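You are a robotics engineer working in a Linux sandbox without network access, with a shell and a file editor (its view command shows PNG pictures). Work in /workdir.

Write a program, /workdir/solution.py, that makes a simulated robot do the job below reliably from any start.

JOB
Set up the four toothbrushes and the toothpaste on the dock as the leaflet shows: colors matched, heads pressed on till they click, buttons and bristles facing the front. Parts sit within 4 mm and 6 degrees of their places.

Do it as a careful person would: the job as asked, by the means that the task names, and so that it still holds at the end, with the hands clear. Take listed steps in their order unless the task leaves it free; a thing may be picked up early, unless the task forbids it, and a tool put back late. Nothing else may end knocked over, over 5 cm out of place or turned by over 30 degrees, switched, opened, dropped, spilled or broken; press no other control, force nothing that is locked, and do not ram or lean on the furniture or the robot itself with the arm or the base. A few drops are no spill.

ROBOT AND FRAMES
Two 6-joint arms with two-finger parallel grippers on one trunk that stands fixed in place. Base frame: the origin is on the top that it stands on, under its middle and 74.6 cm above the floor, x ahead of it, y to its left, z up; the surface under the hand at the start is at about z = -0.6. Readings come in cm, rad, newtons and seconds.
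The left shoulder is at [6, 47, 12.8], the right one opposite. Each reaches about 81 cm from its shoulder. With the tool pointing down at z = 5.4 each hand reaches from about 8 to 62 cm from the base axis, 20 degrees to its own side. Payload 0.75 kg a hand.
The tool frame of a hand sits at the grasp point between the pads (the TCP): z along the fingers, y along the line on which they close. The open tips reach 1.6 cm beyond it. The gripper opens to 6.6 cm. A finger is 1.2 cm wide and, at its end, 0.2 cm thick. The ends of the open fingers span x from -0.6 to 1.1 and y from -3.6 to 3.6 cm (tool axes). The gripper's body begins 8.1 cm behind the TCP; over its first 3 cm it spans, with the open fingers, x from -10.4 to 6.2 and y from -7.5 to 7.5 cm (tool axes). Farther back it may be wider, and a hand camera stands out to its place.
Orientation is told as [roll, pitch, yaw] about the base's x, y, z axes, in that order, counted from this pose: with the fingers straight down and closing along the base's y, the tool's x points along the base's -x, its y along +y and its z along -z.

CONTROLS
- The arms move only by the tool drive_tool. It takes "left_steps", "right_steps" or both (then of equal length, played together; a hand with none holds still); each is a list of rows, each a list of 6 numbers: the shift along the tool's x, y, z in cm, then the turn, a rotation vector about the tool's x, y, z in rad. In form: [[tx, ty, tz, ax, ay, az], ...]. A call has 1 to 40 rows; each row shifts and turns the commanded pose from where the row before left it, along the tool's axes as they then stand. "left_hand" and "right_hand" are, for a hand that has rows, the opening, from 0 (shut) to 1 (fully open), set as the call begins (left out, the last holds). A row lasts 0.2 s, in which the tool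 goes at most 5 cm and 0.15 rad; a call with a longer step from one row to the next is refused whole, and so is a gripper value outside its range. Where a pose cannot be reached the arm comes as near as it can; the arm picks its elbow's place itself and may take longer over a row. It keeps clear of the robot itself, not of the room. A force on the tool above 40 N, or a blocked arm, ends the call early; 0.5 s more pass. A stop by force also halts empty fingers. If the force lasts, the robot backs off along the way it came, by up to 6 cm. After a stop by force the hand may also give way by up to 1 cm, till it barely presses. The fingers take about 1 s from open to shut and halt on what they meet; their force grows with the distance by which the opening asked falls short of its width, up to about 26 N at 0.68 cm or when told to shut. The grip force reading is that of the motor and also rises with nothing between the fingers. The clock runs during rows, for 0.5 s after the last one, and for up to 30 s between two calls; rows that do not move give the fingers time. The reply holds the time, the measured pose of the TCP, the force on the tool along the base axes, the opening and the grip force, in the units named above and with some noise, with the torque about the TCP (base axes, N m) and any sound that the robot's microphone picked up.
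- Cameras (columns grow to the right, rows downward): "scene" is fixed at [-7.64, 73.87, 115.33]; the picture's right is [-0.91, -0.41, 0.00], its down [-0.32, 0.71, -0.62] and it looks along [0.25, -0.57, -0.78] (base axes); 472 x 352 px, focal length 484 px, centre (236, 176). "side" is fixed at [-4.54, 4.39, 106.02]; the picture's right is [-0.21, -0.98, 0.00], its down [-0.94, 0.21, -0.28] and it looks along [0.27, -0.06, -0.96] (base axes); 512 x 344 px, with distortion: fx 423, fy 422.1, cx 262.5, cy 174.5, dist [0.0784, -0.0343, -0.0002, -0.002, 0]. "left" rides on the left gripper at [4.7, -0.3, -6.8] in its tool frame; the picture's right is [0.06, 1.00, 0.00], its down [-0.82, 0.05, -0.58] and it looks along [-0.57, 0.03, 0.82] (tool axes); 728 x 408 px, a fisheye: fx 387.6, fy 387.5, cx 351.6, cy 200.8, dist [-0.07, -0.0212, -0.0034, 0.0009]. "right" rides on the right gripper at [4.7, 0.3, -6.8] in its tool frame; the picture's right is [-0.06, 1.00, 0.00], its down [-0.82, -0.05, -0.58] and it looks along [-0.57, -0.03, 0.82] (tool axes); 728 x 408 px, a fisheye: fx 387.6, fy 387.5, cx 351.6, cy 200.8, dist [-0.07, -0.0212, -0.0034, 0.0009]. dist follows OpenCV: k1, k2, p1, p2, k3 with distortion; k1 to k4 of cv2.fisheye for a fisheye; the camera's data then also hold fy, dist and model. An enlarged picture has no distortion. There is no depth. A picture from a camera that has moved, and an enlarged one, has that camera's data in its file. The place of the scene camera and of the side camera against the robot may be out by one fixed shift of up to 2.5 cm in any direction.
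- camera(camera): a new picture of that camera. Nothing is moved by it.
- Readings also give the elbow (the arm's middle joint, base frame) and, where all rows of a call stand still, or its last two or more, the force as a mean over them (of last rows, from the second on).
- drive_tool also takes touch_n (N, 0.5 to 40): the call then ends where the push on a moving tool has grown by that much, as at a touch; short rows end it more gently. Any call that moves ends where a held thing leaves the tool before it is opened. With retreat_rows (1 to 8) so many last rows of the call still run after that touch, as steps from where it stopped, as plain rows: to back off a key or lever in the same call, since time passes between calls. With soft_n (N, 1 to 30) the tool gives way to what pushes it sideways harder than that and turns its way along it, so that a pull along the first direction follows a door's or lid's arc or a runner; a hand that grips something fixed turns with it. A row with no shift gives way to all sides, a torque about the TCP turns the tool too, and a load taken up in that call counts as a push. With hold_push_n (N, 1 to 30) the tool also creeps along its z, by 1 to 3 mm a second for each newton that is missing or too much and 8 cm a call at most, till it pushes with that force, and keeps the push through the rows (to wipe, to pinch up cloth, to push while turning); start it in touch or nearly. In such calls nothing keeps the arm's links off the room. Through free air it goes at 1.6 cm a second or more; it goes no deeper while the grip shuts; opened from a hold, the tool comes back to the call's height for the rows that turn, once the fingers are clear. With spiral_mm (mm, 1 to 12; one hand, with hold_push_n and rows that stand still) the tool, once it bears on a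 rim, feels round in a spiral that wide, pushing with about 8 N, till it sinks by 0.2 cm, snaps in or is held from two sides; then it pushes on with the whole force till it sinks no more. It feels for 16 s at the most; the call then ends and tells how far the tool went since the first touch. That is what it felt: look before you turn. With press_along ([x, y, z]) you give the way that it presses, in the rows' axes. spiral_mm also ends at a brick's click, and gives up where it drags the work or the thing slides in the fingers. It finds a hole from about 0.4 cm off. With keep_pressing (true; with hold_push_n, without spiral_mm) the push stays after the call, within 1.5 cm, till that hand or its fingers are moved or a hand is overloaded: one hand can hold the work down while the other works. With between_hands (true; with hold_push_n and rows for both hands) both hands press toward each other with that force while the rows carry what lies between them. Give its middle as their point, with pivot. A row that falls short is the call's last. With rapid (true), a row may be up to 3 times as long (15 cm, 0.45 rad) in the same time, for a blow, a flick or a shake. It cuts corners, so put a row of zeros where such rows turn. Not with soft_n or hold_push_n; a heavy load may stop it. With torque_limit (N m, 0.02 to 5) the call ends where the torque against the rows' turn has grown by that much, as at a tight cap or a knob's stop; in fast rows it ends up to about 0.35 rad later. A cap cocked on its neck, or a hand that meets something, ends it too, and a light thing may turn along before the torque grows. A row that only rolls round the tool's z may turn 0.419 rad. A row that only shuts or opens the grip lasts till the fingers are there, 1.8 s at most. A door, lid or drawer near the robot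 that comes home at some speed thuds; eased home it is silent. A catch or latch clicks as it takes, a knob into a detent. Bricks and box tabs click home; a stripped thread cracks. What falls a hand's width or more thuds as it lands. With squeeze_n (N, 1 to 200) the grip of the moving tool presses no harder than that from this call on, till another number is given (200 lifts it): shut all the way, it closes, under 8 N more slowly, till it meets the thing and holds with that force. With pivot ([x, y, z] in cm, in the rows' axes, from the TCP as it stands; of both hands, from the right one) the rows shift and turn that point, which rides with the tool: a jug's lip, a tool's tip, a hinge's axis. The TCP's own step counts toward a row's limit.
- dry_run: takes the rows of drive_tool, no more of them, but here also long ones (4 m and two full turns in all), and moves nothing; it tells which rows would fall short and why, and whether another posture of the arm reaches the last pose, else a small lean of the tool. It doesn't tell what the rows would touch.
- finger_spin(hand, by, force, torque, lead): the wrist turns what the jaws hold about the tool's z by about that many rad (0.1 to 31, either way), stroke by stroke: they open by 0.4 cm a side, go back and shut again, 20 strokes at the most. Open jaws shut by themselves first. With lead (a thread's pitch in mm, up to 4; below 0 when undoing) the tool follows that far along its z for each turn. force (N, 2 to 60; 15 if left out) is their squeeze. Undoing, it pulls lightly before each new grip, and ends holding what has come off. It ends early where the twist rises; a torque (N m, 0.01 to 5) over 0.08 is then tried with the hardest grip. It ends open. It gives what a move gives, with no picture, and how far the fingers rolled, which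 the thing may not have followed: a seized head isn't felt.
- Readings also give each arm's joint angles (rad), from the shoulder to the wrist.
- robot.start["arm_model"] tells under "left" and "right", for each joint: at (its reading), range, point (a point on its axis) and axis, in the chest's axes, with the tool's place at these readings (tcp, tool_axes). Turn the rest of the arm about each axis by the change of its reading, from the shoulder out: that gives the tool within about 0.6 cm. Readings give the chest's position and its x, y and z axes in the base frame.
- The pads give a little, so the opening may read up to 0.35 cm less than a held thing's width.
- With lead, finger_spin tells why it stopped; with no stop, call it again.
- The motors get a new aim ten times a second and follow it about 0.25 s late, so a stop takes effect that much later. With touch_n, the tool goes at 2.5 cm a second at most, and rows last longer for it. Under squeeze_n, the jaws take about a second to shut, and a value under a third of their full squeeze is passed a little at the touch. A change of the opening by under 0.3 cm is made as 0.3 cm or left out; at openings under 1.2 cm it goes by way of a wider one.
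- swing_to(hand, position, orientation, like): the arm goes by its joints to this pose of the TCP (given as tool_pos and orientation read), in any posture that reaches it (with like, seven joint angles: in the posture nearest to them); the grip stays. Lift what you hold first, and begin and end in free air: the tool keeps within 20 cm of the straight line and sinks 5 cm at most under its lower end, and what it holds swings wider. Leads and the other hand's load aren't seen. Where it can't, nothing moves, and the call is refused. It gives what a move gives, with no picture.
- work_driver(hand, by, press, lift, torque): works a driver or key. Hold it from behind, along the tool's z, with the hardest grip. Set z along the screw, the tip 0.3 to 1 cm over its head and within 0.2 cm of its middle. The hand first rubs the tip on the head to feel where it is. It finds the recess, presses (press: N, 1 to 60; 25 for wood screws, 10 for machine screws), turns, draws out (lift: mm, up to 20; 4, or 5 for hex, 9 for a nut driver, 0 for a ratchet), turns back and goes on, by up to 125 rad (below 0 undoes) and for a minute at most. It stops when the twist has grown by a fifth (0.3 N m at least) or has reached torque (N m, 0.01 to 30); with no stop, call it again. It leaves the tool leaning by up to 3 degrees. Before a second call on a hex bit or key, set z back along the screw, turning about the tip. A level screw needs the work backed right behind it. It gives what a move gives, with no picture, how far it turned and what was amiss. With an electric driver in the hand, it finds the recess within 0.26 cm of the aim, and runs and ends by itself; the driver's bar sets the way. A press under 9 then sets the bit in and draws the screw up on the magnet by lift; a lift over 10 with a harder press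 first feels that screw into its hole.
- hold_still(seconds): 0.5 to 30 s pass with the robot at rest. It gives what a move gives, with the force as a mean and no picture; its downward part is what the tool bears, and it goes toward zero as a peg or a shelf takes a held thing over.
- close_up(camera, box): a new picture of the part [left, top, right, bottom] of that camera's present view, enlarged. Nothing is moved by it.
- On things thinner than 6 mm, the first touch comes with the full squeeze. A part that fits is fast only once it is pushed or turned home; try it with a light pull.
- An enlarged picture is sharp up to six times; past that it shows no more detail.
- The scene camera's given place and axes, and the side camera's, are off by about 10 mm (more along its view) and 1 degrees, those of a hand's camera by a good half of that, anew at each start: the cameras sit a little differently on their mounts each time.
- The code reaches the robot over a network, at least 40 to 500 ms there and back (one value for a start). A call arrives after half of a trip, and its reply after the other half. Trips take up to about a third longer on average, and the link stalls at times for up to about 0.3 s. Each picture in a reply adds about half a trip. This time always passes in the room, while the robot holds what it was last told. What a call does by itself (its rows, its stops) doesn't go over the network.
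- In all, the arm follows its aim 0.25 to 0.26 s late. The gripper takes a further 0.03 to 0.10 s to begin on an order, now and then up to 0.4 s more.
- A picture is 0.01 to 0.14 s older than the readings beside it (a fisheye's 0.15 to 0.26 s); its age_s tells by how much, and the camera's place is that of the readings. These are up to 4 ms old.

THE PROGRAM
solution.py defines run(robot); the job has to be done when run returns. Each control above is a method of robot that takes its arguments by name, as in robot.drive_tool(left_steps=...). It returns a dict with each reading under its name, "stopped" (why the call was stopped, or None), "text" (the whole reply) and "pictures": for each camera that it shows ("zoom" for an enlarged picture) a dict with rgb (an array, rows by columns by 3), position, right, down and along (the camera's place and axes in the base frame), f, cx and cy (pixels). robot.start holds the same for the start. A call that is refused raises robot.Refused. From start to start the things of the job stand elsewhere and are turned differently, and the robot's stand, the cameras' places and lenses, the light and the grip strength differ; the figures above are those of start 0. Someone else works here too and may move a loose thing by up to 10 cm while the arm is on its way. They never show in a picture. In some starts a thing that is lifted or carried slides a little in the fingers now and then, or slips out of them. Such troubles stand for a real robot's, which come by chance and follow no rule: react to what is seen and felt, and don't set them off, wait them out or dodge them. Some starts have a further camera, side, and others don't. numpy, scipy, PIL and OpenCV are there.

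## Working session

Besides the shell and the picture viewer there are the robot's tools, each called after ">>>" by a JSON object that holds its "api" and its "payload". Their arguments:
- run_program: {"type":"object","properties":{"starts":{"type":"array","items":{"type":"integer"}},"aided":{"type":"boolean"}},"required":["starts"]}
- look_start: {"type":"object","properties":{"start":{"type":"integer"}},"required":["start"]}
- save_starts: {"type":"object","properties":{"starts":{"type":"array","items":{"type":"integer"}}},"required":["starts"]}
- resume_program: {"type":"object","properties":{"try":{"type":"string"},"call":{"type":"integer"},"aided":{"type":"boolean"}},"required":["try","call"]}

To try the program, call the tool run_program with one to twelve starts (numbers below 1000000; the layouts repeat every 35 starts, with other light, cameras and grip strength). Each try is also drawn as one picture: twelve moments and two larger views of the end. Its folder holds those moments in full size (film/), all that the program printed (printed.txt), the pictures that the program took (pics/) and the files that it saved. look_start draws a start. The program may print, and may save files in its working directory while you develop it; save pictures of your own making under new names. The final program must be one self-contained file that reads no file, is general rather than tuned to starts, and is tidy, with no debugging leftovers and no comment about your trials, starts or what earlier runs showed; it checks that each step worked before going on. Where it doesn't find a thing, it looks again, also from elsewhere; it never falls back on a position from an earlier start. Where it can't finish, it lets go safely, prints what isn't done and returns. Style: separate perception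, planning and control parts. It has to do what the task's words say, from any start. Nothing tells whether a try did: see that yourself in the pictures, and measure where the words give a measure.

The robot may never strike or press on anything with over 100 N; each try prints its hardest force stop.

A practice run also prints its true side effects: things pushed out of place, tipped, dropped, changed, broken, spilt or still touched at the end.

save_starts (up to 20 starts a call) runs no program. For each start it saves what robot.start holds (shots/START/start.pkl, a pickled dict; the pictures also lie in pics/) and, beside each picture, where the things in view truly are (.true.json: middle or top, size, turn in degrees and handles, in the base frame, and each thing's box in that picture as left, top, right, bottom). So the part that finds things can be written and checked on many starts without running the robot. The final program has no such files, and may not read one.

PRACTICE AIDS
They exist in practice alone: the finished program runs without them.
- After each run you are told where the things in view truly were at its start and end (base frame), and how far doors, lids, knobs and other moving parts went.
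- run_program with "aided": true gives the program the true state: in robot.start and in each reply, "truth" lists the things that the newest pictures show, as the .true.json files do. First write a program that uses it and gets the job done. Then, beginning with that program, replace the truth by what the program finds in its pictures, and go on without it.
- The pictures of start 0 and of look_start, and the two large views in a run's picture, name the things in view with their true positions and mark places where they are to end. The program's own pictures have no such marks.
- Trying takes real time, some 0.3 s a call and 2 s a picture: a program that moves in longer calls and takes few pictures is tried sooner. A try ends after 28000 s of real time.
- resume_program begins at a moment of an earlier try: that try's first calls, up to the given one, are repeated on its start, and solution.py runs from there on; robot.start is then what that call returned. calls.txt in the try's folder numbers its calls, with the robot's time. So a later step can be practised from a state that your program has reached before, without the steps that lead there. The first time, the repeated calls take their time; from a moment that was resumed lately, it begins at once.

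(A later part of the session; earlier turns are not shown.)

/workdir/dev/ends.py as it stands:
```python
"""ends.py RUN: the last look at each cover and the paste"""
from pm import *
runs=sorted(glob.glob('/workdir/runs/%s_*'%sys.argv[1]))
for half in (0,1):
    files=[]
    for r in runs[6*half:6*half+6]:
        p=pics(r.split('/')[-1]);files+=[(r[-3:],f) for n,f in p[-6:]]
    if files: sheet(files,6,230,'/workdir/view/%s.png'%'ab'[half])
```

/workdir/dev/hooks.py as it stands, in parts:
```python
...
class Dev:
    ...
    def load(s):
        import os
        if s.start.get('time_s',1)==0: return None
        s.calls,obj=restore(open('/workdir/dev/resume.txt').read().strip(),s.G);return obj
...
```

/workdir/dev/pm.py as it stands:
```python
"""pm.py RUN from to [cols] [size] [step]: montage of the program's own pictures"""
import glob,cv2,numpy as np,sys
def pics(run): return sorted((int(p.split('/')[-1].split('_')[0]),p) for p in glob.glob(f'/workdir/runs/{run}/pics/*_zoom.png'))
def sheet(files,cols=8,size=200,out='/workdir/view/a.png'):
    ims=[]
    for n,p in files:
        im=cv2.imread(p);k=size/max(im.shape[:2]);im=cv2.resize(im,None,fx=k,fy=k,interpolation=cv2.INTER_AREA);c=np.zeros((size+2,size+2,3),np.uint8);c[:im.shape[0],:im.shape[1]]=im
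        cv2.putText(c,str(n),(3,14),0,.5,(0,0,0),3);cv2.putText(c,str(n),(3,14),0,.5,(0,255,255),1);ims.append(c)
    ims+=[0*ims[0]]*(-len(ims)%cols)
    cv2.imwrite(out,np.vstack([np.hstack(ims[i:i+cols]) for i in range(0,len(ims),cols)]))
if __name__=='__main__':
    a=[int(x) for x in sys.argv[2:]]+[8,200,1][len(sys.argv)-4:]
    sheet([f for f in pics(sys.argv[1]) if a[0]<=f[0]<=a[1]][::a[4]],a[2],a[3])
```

>>> {"api": "run_program", "payload": {"starts": [180,181,182,183,184,185,186,187,188,189,190,191]}}

```text
start 180: the program ran to its end; ended at 1652 s after 1058 calls; force stops 0; side effects: none; picture: runs/060_start180/film.png
truly, at the start (base frame, cm): charging dock middle [29.6, 5.6, 1.6], turned 13.0 degrees; toothbrush handle middle [24.4, 33.6, 7.0], turned -76.0 degrees; marker ring middle [28.6, -33.5, 1.2], turned -99.0 degrees; head cover middle [39.6, -43.7, 0.7], turned -122.0 degrees; toothbrush handle middle [23.0, 21.2, 7.0], turned -66.0 degrees; marker ring middle [30.3, -22.7, 1.2], turned -99.0 degrees; head cover middle [15.9, -29.8, 3.7], turned -129.0 degrees; toothbrush handle middle [50.6, 27.8, 7.0], turned -129.0 degrees; marker ring middle [27.7, -38.9, 1.2], turned -99.0 degrees; head cover middle [36.7, -13.0, 3.7], turned -125.0 degrees; toothbrush handle middle [47.0, 19.0, 7.0], turned -120.0 degrees; marker ring middle [29.5, -28.1, 1.2], turned -99.0 degrees; head cover middle [47.5, -31.9, 3.7], turned -95.0 degrees; toothpaste dispenser middle [30.3, 22.8, 6.6], turned -7.0 degrees; brush head middle [24.1, -23.0, 1.1], turned 152.0 degrees; brush head middle [22.4, -42.5, 0.7], turned -110.0 degrees
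truly, at the end (base frame, cm): charging dock middle [29.6, 5.6, 1.6], turned 13.0 degrees; toothbrush handle middle [17.4, 2.9, 8.4], turned 11.0 degrees; marker ring middle [17.4, 2.9, 13.4], turned -107.0 degrees; head cover middle [35.0, 6.8, 18.0], turned -23.0 degrees; toothbrush handle middle [23.2, 4.2, 8.4], turned 12.0 degrees; marker ring middle [23.3, 4.2, 13.4], turned 63.0 degrees; head cover middle [17.5, 2.9, 18.0], turned 7.0 degrees; toothbrush handle middle [29.1, 5.5, 8.4], turned 14.0 degrees; marker ring middle [29.1, 5.5, 13.4], turned -115.0 degrees; head cover middle [23.2, 4.2, 18.0], turned -134.0 degrees; toothbrush handle middle [35.0, 6.8, 8.4], turned 12.0 degrees; marker ring middle [35.0, 6.8, 13.4], turned -157.0 degrees; head cover middle [29.1, 5.5, 18.0], turned 88.0 degrees; toothpaste dispenser middle [41.6, 8.3, 8.0], turned -154.0 degrees; brush head middle [17.4, 2.9, 17.6], turned 12.0 degrees; brush head middle [23.2, 4.2, 17.6], turned 13.0 degrees
Trying anew: the green head does not go on
Trying anew: the green head does not go on
Trying anew: the clear cover did not go home
blue: button +0 deg, bristles -1 deg, clicked
pink: button -0 deg, bristles +1 deg, clicked
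green: button +2 deg, bristles +1 deg, clicked
orange: button +0 deg, bristles +1 deg, clicked
All parts are in their places.

start 181: the program ran to its end; ended at 2353 s after 1203 calls; force stops 0; side effects: none; picture: runs/060_start181/film.png
truly, at the start (base frame, cm): charging dock middle [30.3, -9.9, 1.6], turned -67.0 degrees; toothbrush handle middle [10.6, 9.4, 7.0], turned -70.0 degrees; marker ring middle [37.6, -43.0, 1.3], turned -80.0 degrees; head cover middle [6.8, -29.7, 3.7], turned -158.0 degrees; toothbrush handle middle [15.8, 3.2, 7.0], turned -69.0 degrees; marker ring middle [35.8, -32.1, 1.3], turned -80.0 degrees; head cover middle [52.6, -23.2, 3.7], turned -170.0 degrees; toothbrush handle middle [15.5, 13.4, 7.0], turned -96.0 degrees; marker ring middle [38.6, -48.4, 1.3], turned -80.0 degrees; head cover middle [24.1, -55.9, 3.7], turned 75.0 degrees; toothbrush handle middle [24.7, 19.3, 7.0], turned -118.0 degrees; marker ring middle [36.7, -37.5, 1.3], turned -80.0 degrees; head cover middle [54.4, -45.0, 3.7], turned -174.0 degrees; toothpaste dispenser middle [44.3, -3.3, 6.6], turned -55.0 degrees; brush head middle [32.9, -37.7, 1.1], turned 170.0 degrees; brush head middle [40.7, -59.6, 0.3], turned -1.0 degrees
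truly, at the end (base frame, cm): charging dock middle [30.3, -9.9, 1.6], turned -67.0 degrees; toothbrush handle middle [25.5, 1.7, 8.4], turned -68.0 degrees; marker ring middle [25.4, 1.6, 13.5], turned -178.0 degrees; head cover middle [30.1, -9.4, 18.0], turned 56.0 degrees; toothbrush handle middle [27.7, -3.9, 8.4], turned -68.0 degrees; marker ring middle [27.7, -3.9, 13.5], turned -98.0 degrees; head cover middle [25.4, 1.7, 18.0], turned -79.0 degrees; toothbrush handle middle [30.1, -9.4, 8.4], turned -65.0 degrees; marker ring middle [30.1, -9.4, 13.5], turned -75.0 degrees; head cover middle [32.4, -15.0, 18.0], turned -53.0 degrees; toothbrush handle middle [32.4, -15.0, 8.4], turned -70.0 degrees; marker ring middle [32.4, -14.9, 13.5], turned 139.0 degrees; head cover middle [27.8, -3.8, 18.0], turned -43.0 degrees; toothpaste dispenser middle [35.1, -21.1, 8.0], turned -32.0 degrees; brush head middle [25.5, 1.7, 17.6], turned -69.0 degrees; brush head middle [27.7, -3.9, 17.6], turned -68.0 degrees
blue: button -2 deg, bristles -3 deg, clicked
pink: button +0 deg, bristles +1 deg, clicked
green: button +2 deg, bristles +0 deg, clicked
orange: button -2 deg, bristles -2 deg, clicked
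All parts are in their places.

start 182: the program ran to its end; ended at 1865 s after 1121 calls; force stops 0; side effects: none; picture: runs/060_start182/film.png
truly, at the start (base frame, cm): charging dock middle [39.3, 0.7, 1.2], turned -108.0 degrees; toothbrush handle middle [33.6, 21.1, 6.6], turned -120.0 degrees; marker ring middle [38.8, -33.9, 0.9], turned -91.0 degrees; head cover middle [17.6, -8.1, 3.3], turned -17.0 degrees; toothbrush handle middle [21.0, 23.6, 6.6], turned -100.0 degrees; marker ring middle [39.0, -22.9, 0.9], turned -91.0 degrees; head cover middle [59.3, -25.4, 3.3], turned 167.0 degrees; toothbrush handle middle [28.8, 33.8, 6.6], turned -110.0 degrees; marker ring middle [38.7, -39.4, 0.9], turned -91.0 degrees; head cover middle [32.2, -38.1, 4.1], turned 138.0 degrees; toothbrush handle middle [24.8, 14.9, 6.6], turned -77.0 degrees; marker ring middle [38.9, -28.4, 0.9], turned -91.0 degrees; head cover middle [24.9, -14.0, 3.3], turned 145.0 degrees; toothpaste dispenser middle [26.0, -1.2, 6.2], turned -88.0 degrees; brush head middle [34.0, -30.0, 0.7], turned -154.0 degrees; brush head middle [20.0, -43.3, -0.1], turned 140.0 degrees
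truly, at the end (base frame, cm): charging dock middle [39.3, 0.7, 1.2], turned -108.0 degrees; toothbrush handle middle [43.1, 12.7, 8.0], turned -108.0 degrees; marker ring middle [43.1, 12.7, 13.1], turned -159.0 degrees; head cover middle [41.3, 6.9, 17.6], turned -49.0 degrees; toothbrush handle middle [41.3, 6.9, 8.0], turned -108.0 degrees; marker ring middle [41.2, 7.0, 13.1], turned -175.0 degrees; head cover middle [37.6, -4.7, 17.6], turned -159.0 degrees; toothbrush handle middle [39.4, 1.2, 8.0], turned -107.0 degrees; marker ring middle [39.5, 1.2, 13.1], turned -147.0 degrees; head cover middle [39.4, 1.1, 17.6], turned 22.0 degrees; toothbrush handle middle [37.6, -4.6, 8.0], turned -107.0 degrees; marker ring middle [37.6, -4.6, 13.1], turned -169.0 degrees; head cover middle [43.1, 12.6, 17.6], turned 178.0 degrees; toothpaste dispenser middle [35.6, -10.9, 7.6], turned 4.0 degrees; brush head middle [43.1, 12.7, 17.2], turned -108.0 degrees; brush head middle [41.3, 6.9, 17.2], turned -106.0 degrees
Trying anew: no posture serves
blue: button -0 deg, bristles +1 deg, clicked
pink: button -1 deg, bristles +2 deg, clicked
green: button +0 deg, bristles +2 deg, clicked
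orange: button -0 deg, bristles -1 deg, clicked
All parts are in their places.

start 183: the program ran to its end; ended at 1991 s after 1057 calls; force stops 0; side effects: none; picture: runs/060_start183/film.png
truly, at the start (base frame, cm): charging dock middle [18.9, 11.2, 1.6], turned 109.0 degrees; toothbrush handle middle [0.2, 30.0, 7.0], turned -100.0 degrees; marker ring middle [34.3, -22.3, 1.2], turned -80.0 degrees; head cover middle [10.1, -0.1, 3.7], turned 1.0 degrees; toothbrush handle middle [2.4, 19.4, 7.0], turned -40.0 degrees; marker ring middle [32.5, -11.4, 1.2], turned -80.0 degrees; head cover middle [40.4, -24.5, 4.5], turned -173.0 degrees; toothbrush handle middle [14.8, 32.5, 7.0], turned -66.0 degrees; marker ring middle [35.2, -27.7, 1.2], turned -80.0 degrees; head cover middle [21.1, -25.8, 3.7], turned -158.0 degrees; toothbrush handle middle [6.7, 32.2, 7.0], turned -67.0 degrees; marker ring middle [33.4, -16.9, 1.2], turned -80.0 degrees; head cover middle [33.1, 1.4, 3.7], turned -145.0 degrees; toothpaste dispenser middle [4.8, 13.8, 6.6], turned -86.0 degrees; brush head middle [28.0, -17.8, 4.1], turned -80.0 degrees; brush head middle [21.2, -31.8, 0.2], turned 46.0 degrees
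truly, at the end (base frame, cm): charging dock middle [18.9, 11.2, 1.6], turned 109.0 degrees; toothbrush handle middle [22.8, -0.6, 8.4], turned 108.0 degrees; marker ring middle [22.9, -0.6, 13.4], turned -42.0 degrees; head cover middle [21.1, 5.0, 18.0], turned -42.0 degrees; toothbrush handle middle [21.0, 5.0, 8.4], turned 109.0 degrees; marker ring middle [21.0, 5.1, 13.4], turned -125.0 degrees; head cover middle [19.0, 10.7, 18.0], turned -14.0 degrees; toothbrush handle middle [19.0, 10.7, 8.4], turned 108.0 degrees; marker ring middle [19.0, 10.7, 13.4], turned -72.0 degrees; head cover middle [17.1, 16.5, 18.0], turned 110.0 degrees; toothbrush handle middle [17.2, 16.4, 8.4], turned 109.0 degrees; marker ring middle [17.2, 16.4, 13.4], turned -125.0 degrees; head cover middle [22.8, -0.6, 18.0], turned 170.0 degrees; toothpaste dispenser middle [15.0, 22.8, 8.0], turned -98.0 degrees; brush head middle [22.8, -0.6, 17.6], turned 107.0 degrees; brush head middle [21.0, 5.0, 17.6], turned 109.0 degrees
Trying anew: no clear path
Trying anew: no clear path
blue: button +0 deg, bristles +0 deg, clicked
pink: button -0 deg, bristles +0 deg, clicked
green: button +1 deg, bristles +3 deg, clicked
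orange: button -1 deg, bristles -0 deg, clicked
All parts are in their places.

start 184: the program ran to its end; ended at 1944 s after 1040 calls; force stops 0; side effects: none; picture: runs/060_start184/film.png
truly, at the start (base frame, cm): charging dock middle [30.1, 7.1, 1.3], turned -88.0 degrees; toothbrush handle middle [18.4, 32.9, 6.7], turned -115.0 degrees; marker ring middle [26.7, -27.7, 1.0], turned -91.0 degrees; head cover middle [2.1, -31.6, 3.4], turned -40.0 degrees; toothbrush handle middle [18.0, 28.0, 6.7], turned -92.0 degrees; marker ring middle [26.8, -16.7, 1.0], turned -91.0 degrees; head cover middle [43.3, -18.7, 3.4], turned -144.0 degrees; toothbrush handle middle [25.1, 44.6, 6.7], turned -76.0 degrees; marker ring middle [26.6, -33.2, 1.0], turned -91.0 degrees; head cover middle [10.7, -34.0, 3.4], turned -124.0 degrees; toothbrush handle middle [20.4, 22.3, 6.7], turned -112.0 degrees; marker ring middle [26.7, -22.2, 1.0], turned -91.0 degrees; head cover middle [48.3, -36.2, 3.4], turned 149.0 degrees; toothpaste dispenser middle [40.1, 5.9, 6.3], turned -62.0 degrees; brush head middle [19.1, -20.4, 0.5], turned -125.0 degrees; brush head middle [21.1, -33.1, 3.8], turned -91.0 degrees
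truly, at the end (base frame, cm): charging dock middle [30.1, 7.1, 1.3], turned -88.0 degrees; toothbrush handle middle [29.8, 19.6, 8.1], turned -88.0 degrees; marker ring middle [29.8, 19.6, 13.2], turned -79.0 degrees; head cover middle [30.3, 1.7, 17.7], turned 165.0 degrees; toothbrush handle middle [30.0, 13.6, 8.1], turned -89.0 degrees; marker ring middle [29.9, 13.6, 13.2], turned -179.0 degrees; head cover middle [30.1, 7.6, 17.7], turned -104.0 degrees; toothbrush handle middle [30.2, 7.6, 8.1], turned -89.0 degrees; marker ring middle [30.1, 7.6, 13.2], turned -161.0 degrees; head cover middle [29.7, 19.6, 17.7], turned 158.0 degrees; toothbrush handle middle [30.2, 1.6, 8.1], turned -88.0 degrees; marker ring middle [30.2, 1.6, 13.2], turned 162.0 degrees; head cover middle [30.0, 13.6, 17.7], turned -156.0 degrees; toothpaste dispenser middle [30.4, -5.1, 7.7], turned -60.0 degrees; brush head middle [29.8, 19.6, 17.4], turned -89.0 degrees; brush head middle [30.0, 13.6, 17.3], turned -89.0 degrees
Trying anew: the right arm was stopped: stopped in row 7 (right hand): the held thing left the tool; the commanded pose is now the measured one
Trying anew: there is no place to put the load
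blue: button -0 deg, bristles +0 deg, clicked
pink: button -1 deg, bristles -0 deg, clicked
green: button -2 deg, bristles -1 deg, clicked
orange: button -0 deg, bristles -0 deg, clicked
All parts are in their places.

start 185: the program ran to its end; ended at 1511 s after 965 calls; force stops 0; side effects: none; picture: runs/060_start185/film.png
truly, at the start (base frame, cm): charging dock middle [37.7, 7.0, 1.2], turned -92.0 degrees; toothbrush handle middle [25.5, 34.1, 6.6], turned -116.0 degrees; marker ring middle [31.4, -27.3, 0.9], turned -96.0 degrees; head cover middle [24.0, 5.6, 3.3], turned -21.0 degrees; toothbrush handle middle [28.7, 22.5, 6.6], turned -63.0 degrees; marker ring middle [32.5, -16.4, 0.9], turned -96.0 degrees; head cover middle [54.3, -28.4, 3.3], turned 23.0 degrees; toothbrush handle middle [51.8, 40.9, 6.6], turned -117.0 degrees; marker ring middle [30.8, -32.8, 0.9], turned -96.0 degrees; head cover middle [46.4, -9.7, 3.3], turned 145.0 degrees; toothbrush handle middle [32.4, 33.1, 6.6], turned -122.0 degrees; marker ring middle [31.9, -21.8, 0.9], turned -96.0 degrees; head cover middle [8.5, 0.0, 3.3], turned 152.0 degrees; toothpaste dispenser middle [12.9, 14.5, 6.2], turned -3.0 degrees; brush head middle [28.7, -19.3, 0.7], turned 67.0 degrees; brush head middle [25.1, -44.6, -0.1], turned -16.0 degrees
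truly, at the end (base frame, cm): charging dock middle [37.7, 7.0, 1.2], turned -92.0 degrees; toothbrush handle middle [38.2, 19.5, 8.0], turned -92.0 degrees; marker ring middle [38.2, 19.5, 13.1], turned -48.0 degrees; head cover middle [38.2, 19.5, 17.6], turned -37.0 degrees; toothbrush handle middle [38.0, 13.5, 8.0], turned -91.0 degrees; marker ring middle [38.0, 13.5, 13.1], turned -149.0 degrees; head cover middle [37.7, 7.5, 17.6], turned -27.0 degrees; toothbrush handle middle [37.7, 7.4, 8.0], turned -92.0 degrees; marker ring middle [37.8, 7.4, 13.1], turned -146.0 degrees; head cover middle [37.4, 1.4, 17.6], turned -165.0 degrees; toothbrush handle middle [37.5, 1.5, 8.0], turned -92.0 degrees; marker ring middle [37.5, 1.5, 13.1], turned -149.0 degrees; head cover middle [38.0, 13.4, 17.6], turned -91.0 degrees; toothpaste dispenser middle [37.2, -5.2, 7.6], turned -25.0 degrees; brush head middle [38.2, 19.5, 17.2], turned -93.0 degrees; brush head middle [38.0, 13.5, 17.2], turned -93.0 degrees
Trying anew: no posture serves
blue: button -0 deg, bristles -0 deg, clicked
pink: button +1 deg, bristles -1 deg, clicked
green: button -1 deg, bristles +1 deg, clicked
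orange: button -0 deg, bristles -1 deg, clicked
All parts are in their places.

start 186: the program ran to its end; ended at 1598 s after 923 calls; force stops 0; side effects: none; picture: runs/060_start186/film.png
truly, at the start (base frame, cm): charging dock middle [29.4, 9.4, 2.1], turned 81.0 degrees; toothbrush handle middle [43.6, 29.0, 7.5], turned -111.0 degrees; marker ring middle [31.8, -25.3, 1.7], turned -96.0 degrees; head cover middle [8.3, -15.4, 4.2], turned 37.0 degrees; toothbrush handle middle [21.0, 31.3, 7.5], turned -127.0 degrees; marker ring middle [32.9, -14.3, 1.7], turned -96.0 degrees; head cover middle [42.2, 8.9, 4.2], turned 115.0 degrees; toothbrush handle middle [46.3, 40.1, 7.5], turned -85.0 degrees; marker ring middle [31.3, -30.7, 1.7], turned -96.0 degrees; head cover middle [37.9, -38.9, 4.2], turned -67.0 degrees; toothbrush handle middle [46.1, 20.6, 7.5], turned -81.0 degrees; marker ring middle [32.4, -19.8, 1.7], turned -96.0 degrees; head cover middle [43.8, 0.7, 4.2], turned 139.0 degrees; toothpaste dispenser middle [51.1, 29.7, 7.1], turned -103.0 degrees; brush head middle [26.9, -19.3, 4.6], turned -96.0 degrees; brush head middle [28.2, -40.0, 0.7], turned -111.0 degrees
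truly, at the end (base frame, cm): charging dock middle [29.4, 9.3, 2.1], turned 81.0 degrees; toothbrush handle middle [27.3, -2.9, 8.9], turned 80.0 degrees; marker ring middle [27.3, -2.9, 13.9], turned -105.0 degrees; head cover middle [29.3, 8.8, 18.5], turned 169.0 degrees; toothbrush handle middle [28.4, 2.9, 8.9], turned 82.0 degrees; marker ring middle [28.4, 2.9, 13.9], turned 137.0 degrees; head cover middle [28.3, 3.0, 18.5], turned 154.0 degrees; toothbrush handle middle [29.4, 8.8, 8.9], turned 80.0 degrees; marker ring middle [29.4, 8.8, 13.9], turned -116.0 degrees; head cover middle [30.3, 14.8, 18.5], turned 60.0 degrees; toothbrush handle middle [30.3, 14.8, 8.9], turned 79.0 degrees; marker ring middle [30.4, 14.7, 13.9], turned -117.0 degrees; head cover middle [27.3, -3.0, 18.5], turned 169.0 degrees; toothpaste dispenser middle [31.5, 21.4, 8.5], turned 106.0 degrees; brush head middle [27.3, -2.9, 18.1], turned 82.0 degrees; brush head middle [28.4, 2.9, 18.1], turned 81.0 degrees
Trying anew: no posture serves
blue: button +0 deg, bristles +2 deg, clicked
pink: button +0 deg, bristles -0 deg, clicked
green: button -0 deg, bristles +0 deg, clicked
orange: button -1 deg, bristles -1 deg, clicked
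All parts are in their places.

start 187: the program ran to its end; ended at 1777 s after 960 calls; force stops 0; side effects: none; picture: runs/060_start187/film.png
truly, at the start (base frame, cm): charging dock middle [23.7, 4.2, 1.2], turned -47.0 degrees; toothbrush handle middle [34.0, 23.0, 6.6], turned -140.0 degrees; marker ring middle [19.8, -29.3, 0.9], turned -103.0 degrees; head cover middle [5.2, -21.0, 3.3], turned 141.0 degrees; toothbrush handle middle [29.1, 32.4, 6.6], turned -78.0 degrees; marker ring middle [22.3, -18.6, 0.9], turned -103.0 degrees; head cover middle [47.3, -29.1, 3.3], turned -44.0 degrees; toothbrush handle middle [44.4, 27.1, 6.6], turned -75.0 degrees; marker ring middle [18.5, -34.7, 0.9], turned -103.0 degrees; head cover middle [34.3, -26.5, 3.3], turned 98.0 degrees; toothbrush handle middle [42.0, 17.6, 6.6], turned -91.0 degrees; marker ring middle [21.0, -24.0, 0.9], turned -103.0 degrees; head cover middle [22.3, -11.9, 3.3], turned 130.0 degrees; toothpaste dispenser middle [31.0, 40.2, 6.2], turned -95.0 degrees; brush head middle [17.1, -21.3, 0.7], turned -12.0 degrees; brush head middle [13.1, -33.4, 3.7], turned -103.0 degrees
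truly, at the end (base frame, cm): charging dock middle [23.7, 4.2, 1.2], turned -47.0 degrees; toothbrush handle middle [15.1, 13.3, 8.0], turned -46.0 degrees; marker ring middle [15.1, 13.2, 13.1], turned -157.0 degrees; head cover middle [23.3, 4.7, 17.6], turned 22.0 degrees; toothbrush handle middle [19.2, 9.0, 8.0], turned -48.0 degrees; marker ring middle [19.2, 9.0, 13.1], turned -163.0 degrees; head cover middle [19.2, 9.0, 17.6], turned -58.0 degrees; toothbrush handle middle [23.3, 4.6, 8.0], turned -49.0 degrees; marker ring middle [23.3, 4.6, 13.1], turned -160.0 degrees; head cover middle [15.1, 13.3, 17.6], turned -46.0 degrees; toothbrush handle middle [27.5, 0.2, 8.0], turned -50.0 degrees; marker ring middle [27.4, 0.2, 13.1], turned 168.0 degrees; head cover middle [27.5, 0.3, 17.6], turned 56.0 degrees; toothpaste dispenser middle [32.1, -4.7, 7.6], turned -141.0 degrees; brush head middle [15.1, 13.3, 17.2], turned -45.0 degrees; brush head middle [19.2, 9.0, 17.2], turned -47.0 degrees
Trying anew: no clear path
blue: button +2 deg, bristles +2 deg, clicked
pink: button -1 deg, bristles -0 deg, clicked
green: button -1 deg, bristles +0 deg, clicked
orange: button -1 deg, bristles -1 deg, clicked
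All parts are in their places.

start 188: the program ran to its end; ended at 1726 s after 958 calls; force stops 1, the hardest at 40 N; side effects: none; picture: runs/060_start188/film.png
truly, at the start (base frame, cm): charging dock middle [20.8, 4.1, 1.8], turned -42.0 degrees; toothbrush handle middle [13.0, 27.7, 7.2], turned -115.0 degrees; marker ring middle [43.9, -28.7, 1.5], turned -84.0 degrees; head cover middle [3.8, -27.9, 3.9], turned 123.0 degrees; toothbrush handle middle [18.8, 26.6, 7.2], turned -65.0 degrees; marker ring middle [42.7, -17.8, 1.5], turned -84.0 degrees; head cover middle [10.9, -19.7, 3.9], turned -162.0 degrees; toothbrush handle middle [32.4, 39.7, 7.2], turned -50.0 degrees; marker ring middle [44.4, -34.2, 1.5], turned -84.0 degrees; head cover middle [21.5, -41.3, 3.9], turned 32.0 degrees; toothbrush handle middle [26.0, 24.2, 7.2], turned -92.0 degrees; marker ring middle [43.3, -23.2, 1.5], turned -84.0 degrees; head cover middle [6.2, -15.9, 3.9], turned 119.0 degrees; toothpaste dispenser middle [4.1, 33.9, 6.8], turned -89.0 degrees; brush head middle [37.8, -23.8, 4.3], turned -84.0 degrees; brush head middle [38.7, -38.2, 0.5], turned -114.0 degrees
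truly, at the end (base frame, cm): charging dock middle [20.8, 4.1, 1.8], turned -42.0 degrees; toothbrush handle middle [11.6, 12.5, 8.6], turned -43.0 degrees; marker ring middle [11.6, 12.4, 13.7], turned -108.0 degrees; head cover middle [24.9, 0.4, 18.2], turned -9.0 degrees; toothbrush handle middle [16.0, 8.4, 8.6], turned -45.0 degrees; marker ring middle [16.1, 8.4, 13.7], turned -107.0 degrees; head cover middle [11.5, 12.5, 18.2], turned -174.0 degrees; toothbrush handle middle [20.4, 4.4, 8.6], turned -41.0 degrees; marker ring middle [20.4, 4.4, 13.7], turned -86.0 degrees; head cover middle [20.4, 4.5, 18.2], turned -50.0 degrees; toothbrush handle middle [24.9, 0.4, 8.6], turned -42.0 degrees; marker ring middle [24.9, 0.4, 13.7], turned -116.0 degrees; head cover middle [16.0, 8.5, 18.2], turned 96.0 degrees; toothpaste dispenser middle [29.9, -4.1, 8.2], turned 8.0 degrees; brush head middle [11.6, 12.5, 17.8], turned -42.0 degrees; brush head middle [16.0, 8.4, 17.8], turned -41.0 degrees
Trying anew: the orange handle does not sit well in the fingers
Trying anew: the orange handle has swung in the fingers
Trying anew: the right arm was stopped: stopped in row 1 (right hand): the force on the tool passed its limit at 40 N (the readings are from after the stop); the commanded pose is now the measured one
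blue: button +2 deg, bristles +0 deg, clicked
pink: button -1 deg, bristles +1 deg, clicked
green: button +2 deg, bristles +1 deg, clicked
orange: button +2 deg, bristles +3 deg, clicked
All parts are in their places.

start 189: the program ran to its end; ended at 1585 s after 970 calls; force stops 0; side effects: none; picture: runs/060_start189/film.png
truly, at the start (base frame, cm): charging dock middle [31.9, -0.6, 1.9], turned -82.0 degrees; toothbrush handle middle [21.9, 32.1, 7.3], turned -61.0 degrees; marker ring middle [33.5, -36.2, 1.6], turned -85.0 degrees; head cover middle [40.4, -34.0, 4.8], turned -81.0 degrees; toothbrush handle middle [27.2, 20.5, 7.3], turned -86.0 degrees; marker ring middle [32.5, -25.3, 1.6], turned -85.0 degrees; head cover middle [41.0, -38.3, 4.8], turned 16.0 degrees; toothbrush handle middle [32.7, 35.5, 7.3], turned -74.0 degrees; marker ring middle [34.0, -41.7, 1.6], turned -85.0 degrees; head cover middle [43.0, 3.3, 4.0], turned -128.0 degrees; toothbrush handle middle [20.2, 25.1, 7.3], turned -124.0 degrees; marker ring middle [33.0, -30.8, 1.6], turned -85.0 degrees; head cover middle [50.4, -36.3, 4.0], turned -48.0 degrees; toothpaste dispenser middle [49.8, 25.0, 6.9], turned 129.0 degrees; brush head middle [27.5, -31.3, 4.4], turned -85.0 degrees; brush head middle [28.5, -47.9, 0.5], turned 78.0 degrees
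truly, at the end (base frame, cm): charging dock middle [31.9, -0.6, 1.9], turned -82.0 degrees; toothbrush handle middle [30.2, 11.8, 8.7], turned -83.0 degrees; marker ring middle [30.1, 11.7, 13.8], turned 90.0 degrees; head cover middle [31.8, -0.2, 18.3], turned 62.0 degrees; toothbrush handle middle [31.0, 5.8, 8.7], turned -82.0 degrees; marker ring middle [31.0, 5.8, 13.8], turned -178.0 degrees; head cover middle [31.0, 5.9, 18.3], turned -71.0 degrees; toothbrush handle middle [31.8, -0.1, 8.7], turned -82.0 degrees; marker ring middle [31.8, -0.1, 13.8], turned -139.0 degrees; head cover middle [30.1, 11.7, 18.3], turned -68.0 degrees; toothbrush handle middle [32.6, -6.1, 8.7], turned -81.0 degrees; marker ring middle [32.7, -6.1, 13.8], turned 33.0 degrees; head cover middle [32.7, -6.1, 18.3], turned 60.0 degrees; toothpaste dispenser middle [33.6, -12.7, 8.3], turned -61.0 degrees; brush head middle [30.2, 11.8, 17.9], turned -84.0 degrees; brush head middle [31.0, 5.8, 17.9], turned -83.0 degrees
blue: button -2 deg, bristles -1 deg, clicked
pink: button -1 deg, bristles -1 deg, clicked
green: button -0 deg, bristles -0 deg, clicked
orange: button +0 deg, bristles +2 deg, clicked
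All parts are in their places.

start 190: the program ran to its end; ended at 1383 s after 834 calls; force stops 0; side effects: none; picture: runs/060_start190/film.png
truly, at the start (base frame, cm): charging dock middle [25.3, 7.0, 1.7], turned 28.0 degrees; toothbrush handle middle [7.1, 33.5, 7.1], turned -100.0 degrees; marker ring middle [34.9, -23.7, 1.4], turned -79.0 degrees; head cover middle [14.6, -17.8, 3.8], turned -3.0 degrees; toothbrush handle middle [11.8, 26.1, 7.1], turned -49.0 degrees; marker ring middle [32.8, -12.9, 1.4], turned -79.0 degrees; head cover middle [11.0, -23.6, 3.8], turned -78.0 degrees; toothbrush handle middle [19.9, 47.7, 7.1], turned -111.0 degrees; marker ring middle [36.0, -29.1, 1.4], turned -79.0 degrees; head cover middle [48.2, -24.1, 3.8], turned 69.0 degrees; toothbrush handle middle [30.7, 29.0, 7.1], turned -45.0 degrees; marker ring middle [33.9, -18.3, 1.4], turned -79.0 degrees; head cover middle [36.6, -37.3, 3.8], turned 135.0 degrees; toothpaste dispenser middle [23.3, 25.3, 6.7], turned 42.0 degrees; brush head middle [28.5, -19.3, 4.2], turned -79.0 degrees; brush head middle [30.6, -30.1, 4.2], turned -79.0 degrees
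truly, at the end (base frame, cm): charging dock middle [25.3, 7.0, 1.7], turned 28.0 degrees; toothbrush handle middle [14.2, 1.2, 8.5], turned 28.0 degrees; marker ring middle [14.2, 1.3, 13.6], turned -101.0 degrees; head cover middle [24.8, 6.7, 18.1], turned -47.0 degrees; toothbrush handle middle [19.6, 4.0, 8.5], turned 28.0 degrees; marker ring middle [19.6, 4.1, 13.6], turned -110.0 degrees; head cover middle [30.1, 9.6, 18.1], turned -107.0 degrees; toothbrush handle middle [24.8, 6.8, 8.5], turned 26.0 degrees; marker ring middle [24.8, 6.8, 13.6], turned 148.0 degrees; head cover middle [14.2, 1.2, 18.1], turned 37.0 degrees; toothbrush handle middle [30.1, 9.6, 8.5], turned 27.0 degrees; marker ring middle [30.1, 9.6, 13.6], turned -169.0 degrees; head cover middle [19.5, 4.1, 18.1], turned 121.0 degrees; toothpaste dispenser middle [36.0, 12.7, 8.1], turned 57.0 degrees; brush head middle [14.2, 1.2, 17.7], turned 29.0 degrees; brush head middle [19.6, 4.0, 17.7], turned 27.0 degrees
blue: button +1 deg, bristles +1 deg, clicked
pink: button +1 deg, bristles -1 deg, clicked
green: button -1 deg, bristles -2 deg, clicked
orange: button -1 deg, bristles -1 deg, clicked
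All parts are in their places.

start 191: the program ran to its end; ended at 1258 s after 810 calls; force stops 0; side effects: none; picture: runs/060_start191/film.png
truly, at the start (base frame, cm): charging dock middle [32.7, 8.6, 2.0], turned 178.0 degrees; toothbrush handle middle [24.8, 35.7, 7.4], turned -59.0 degrees; marker ring middle [35.3, -27.4, 1.7], turned -89.0 degrees; head cover middle [40.3, -6.8, 4.1], turned -175.0 degrees; toothbrush handle middle [20.8, 18.1, 7.4], turned -92.0 degrees; marker ring middle [35.1, -16.4, 1.7], turned -89.0 degrees; head cover middle [9.4, -14.9, 4.1], turned 27.0 degrees; toothbrush handle middle [39.9, 37.4, 7.4], turned -92.0 degrees; marker ring middle [35.4, -32.9, 1.7], turned -89.0 degrees; head cover middle [58.8, -18.5, 4.1], turned -135.0 degrees; toothbrush handle middle [31.2, 25.9, 7.4], turned -113.0 degrees; marker ring middle [35.2, -21.9, 1.7], turned -89.0 degrees; head cover middle [17.6, -14.2, 4.1], turned -88.0 degrees; toothpaste dispenser middle [22.9, 23.6, 7.0], turned -11.0 degrees; brush head middle [30.1, -19.9, 1.5], turned -142.0 degrees; brush head middle [29.5, -39.1, 1.1], turned -57.0 degrees
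truly, at the end (base frame, cm): charging dock middle [32.7, 8.6, 2.0], turned 178.0 degrees; toothbrush handle middle [45.2, 8.2, 8.8], turned 178.0 degrees; marker ring middle [45.2, 8.1, 13.9], turned -141.0 degrees; head cover middle [45.2, 8.2, 18.4], turned 93.0 degrees; toothbrush handle middle [39.3, 8.4, 8.8], turned 180.0 degrees; marker ring middle [39.2, 8.4, 13.9], turned 1.0 degrees; head cover middle [33.2, 8.5, 18.4], turned 116.0 degrees; toothbrush handle middle [33.2, 8.6, 8.8], turned 178.0 degrees; marker ring middle [33.2, 8.6, 13.9], turned -123.0 degrees; head cover middle [27.2, 8.8, 18.4], turned -63.0 degrees; toothbrush handle middle [27.2, 8.9, 8.8], turned 178.0 degrees; marker ring middle [27.2, 8.9, 13.9], turned -172.0 degrees; head cover middle [39.2, 8.4, 18.4], turned -29.0 degrees; toothpaste dispenser middle [20.6, 9.1, 8.4], turned 96.0 degrees; brush head middle [45.2, 8.2, 18.0], turned 178.0 degrees; brush head middle [39.3, 8.4, 18.0], turned 177.0 degrees
blue: button +0 deg, bristles +1 deg, clicked
pink: button +2 deg, bristles -1 deg, clicked
green: button -1 deg, bristles -1 deg, clicked
orange: button +1 deg, bristles -1 deg, clicked
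All parts are in their places.
```

```bash
cd /workdir; for s in 188 184; do grep -n -B14 -A4 swing_to runs/060_start$s/calls.txt | tail -22 | awk '{printf "%s %s %s; ", $1,$2,$4}'; echo; done; cat runs/060_start188/pics/$(ls runs/060_start188/pics | grep json | sed -n 100p) | head -c 700; ls runs/060_start188/pics | sort -n | tail -2; tail -2 runs/060_start188/calls.txt; cd dev; python3 ends.py 060
```

```text
8-8 14.8 drive_tool; --  ; 539-539 984.1 drive_tool; 540-540 987.8 drive_tool; 541-541 988.0 close_up; 542-542 992.2 drive_tool; 543-543 995.2 drive_tool; 544-544 996.6 drive_tool; 545-545 996.8 close_up; 546-546 997.1 close_up; 547-547 997.5 close_up; 548-548 1000.2 drive_tool; 549-549 1002.7 drive_tool; 550-550 1002.8 close_up; 551-551 1005.6 drive_tool; 552-552 1006.8 drive_tool; 553:553 1007.7 swing_to; 554:554 1008.5 swing_to; 555-555 1009.8 drive_tool; 556-556 1011.9 drive_tool; 557-557 1014.7 drive_tool; 558-558 1016.2 drive_tool; 
8-8 14.8 drive_tool; --  ; 455-455 871.5 drive_tool; 456-456 873.7 drive_tool; 457-457 874.0 close_up; 458-458 877.0 drive_tool; 459-459 879.1 drive_tool; 460-460 879.4 close_up; 461-461 879.8 close_up; 462-462 880.4 close_up; 463-463 882.3 drive_tool; 464-464 885.7 drive_tool; 465-465 885.9 close_up; 466-466 888.9 drive_tool; 467-467 890.0 drive_tool; 468-468 892.5 drive_tool; 469:469 893.5 swing_to; 470:470 894.5 swing_to; 471-471 898.6 drive_tool; 472-472 903.1 drive_tool; 473-473 904.3 drive_tool; 474-474 904.6 close_up; 
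{"position": [17.11, 19.15, 29.04], "right": [0.9905, -0.1221, -0.0646], "down": [-0.0444, -0.7242, 0.6882], "along": [-0.1308, -0.6788, -0.7226], "f": 510.1, "cx": 364.1, "cy": 355.9, "age_s": 0.195}1019_zoom.json
1019_zoom.png
957 1720.0 s close_up
958 1725.6 s drive_tool
```

View /workdir/view/a.png

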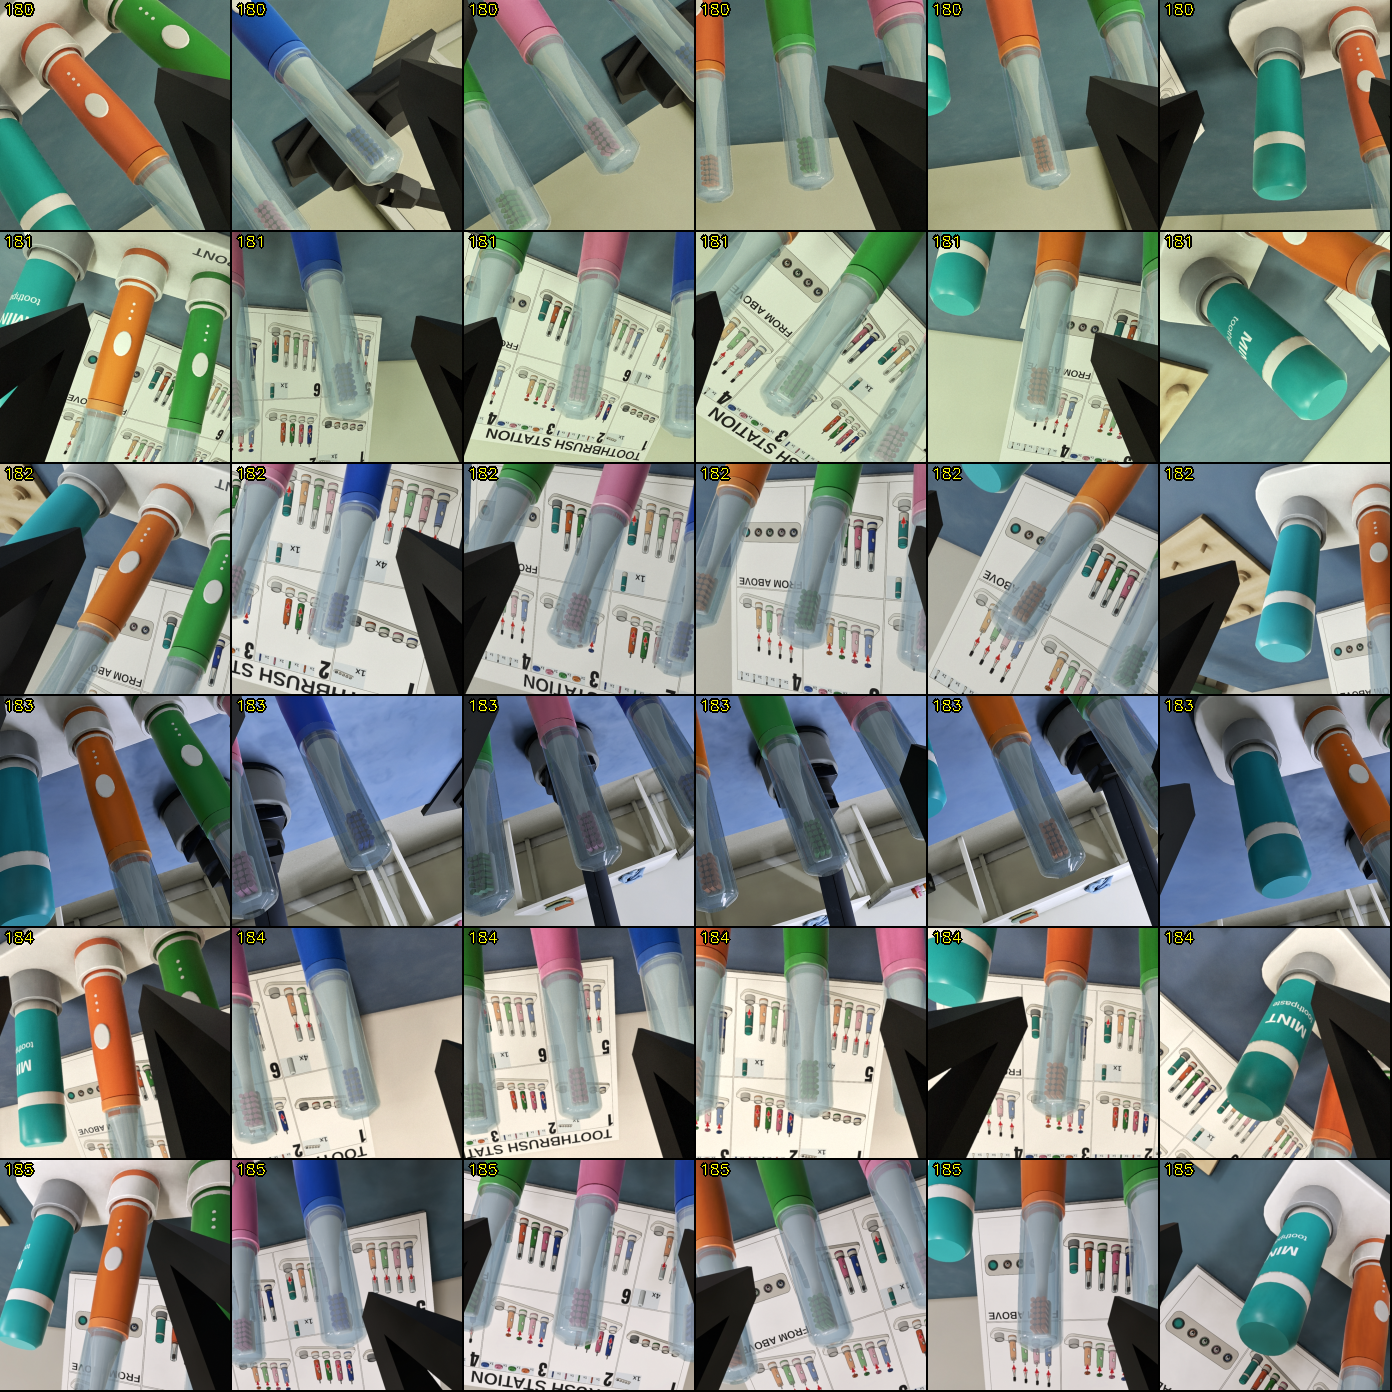

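View /workdir/view/b.png

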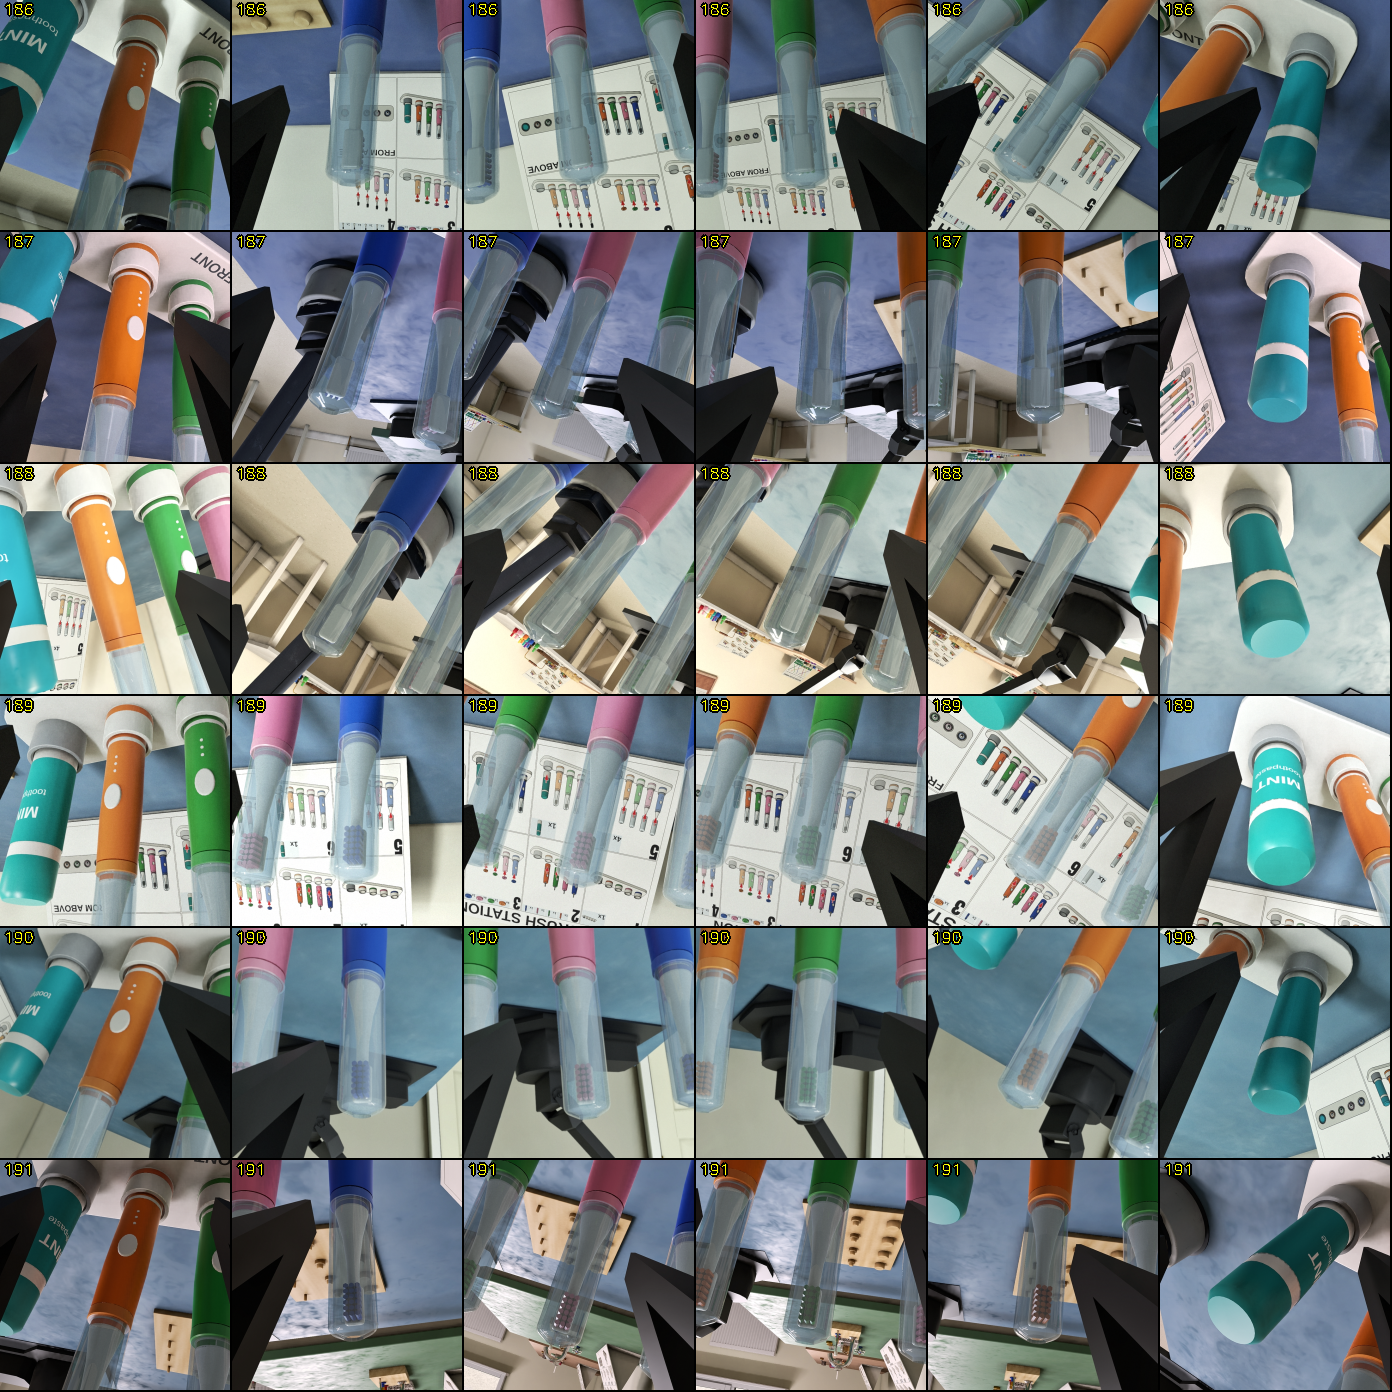

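```bash
cd /workdir/dev; cat > around.py <<'EOF'
"""around.py RUN from to ...: the pictures of these calls"""
from pm import *
import json
files=[];a=sys.argv[1:]
for run,lo,hi in zip(a[::3],a[1::3],a[2::3]):
    calls=[int(l.split()[0]) for l in open(f'/workdir/runs/{run}/calls.txt') if 'close_up' in l]
    files+=[(c,p) for c,(_,p) in zip(calls,pics(run)) if int(lo)<=c<=int(hi)]
for c,p in files: d=json.load(open(p[:-3]+'json'));print(c,d['position'],np.round(d['along'],2))
sheet(files,5,270)
EOF
python3 around.py 060_start188 545 566 060_start184 462 476
```

```text
545 [31.08, -38.3, 20.81] [ 0.4  -0.13 -0.91]
546 [31.08, -38.3, 20.81] [ 0.4  -0.13 -0.91]
547 [31.08, -38.3, 20.81] [ 0.4  -0.13 -0.91]
550 [28.78, -40.23, 13.32] [ 0.76  0.09 -0.65]
559 [17.3, -24.29, 19.54] [ 0.48  0.43 -0.76]
560 [17.3, -24.29, 19.54] [ 0.48  0.43 -0.76]
563 [25.79, -6.35, 10.18] [-0.13 -0.87 -0.48]
462 [13.47, -21.61, 17.73] [ 0.44 -0.08 -0.89]
465 [7.27, -16.98, 8.54] [ 0.89 -0.34 -0.31]
474 [16.13, 6.72, 28.84] [ 0.27 -0.67 -0.69]
475 [16.13, 6.72, 28.84] [ 0.27 -0.67 -0.69]
476 [16.13, 6.72, 28.84] [ 0.27 -0.67 -0.69]
```

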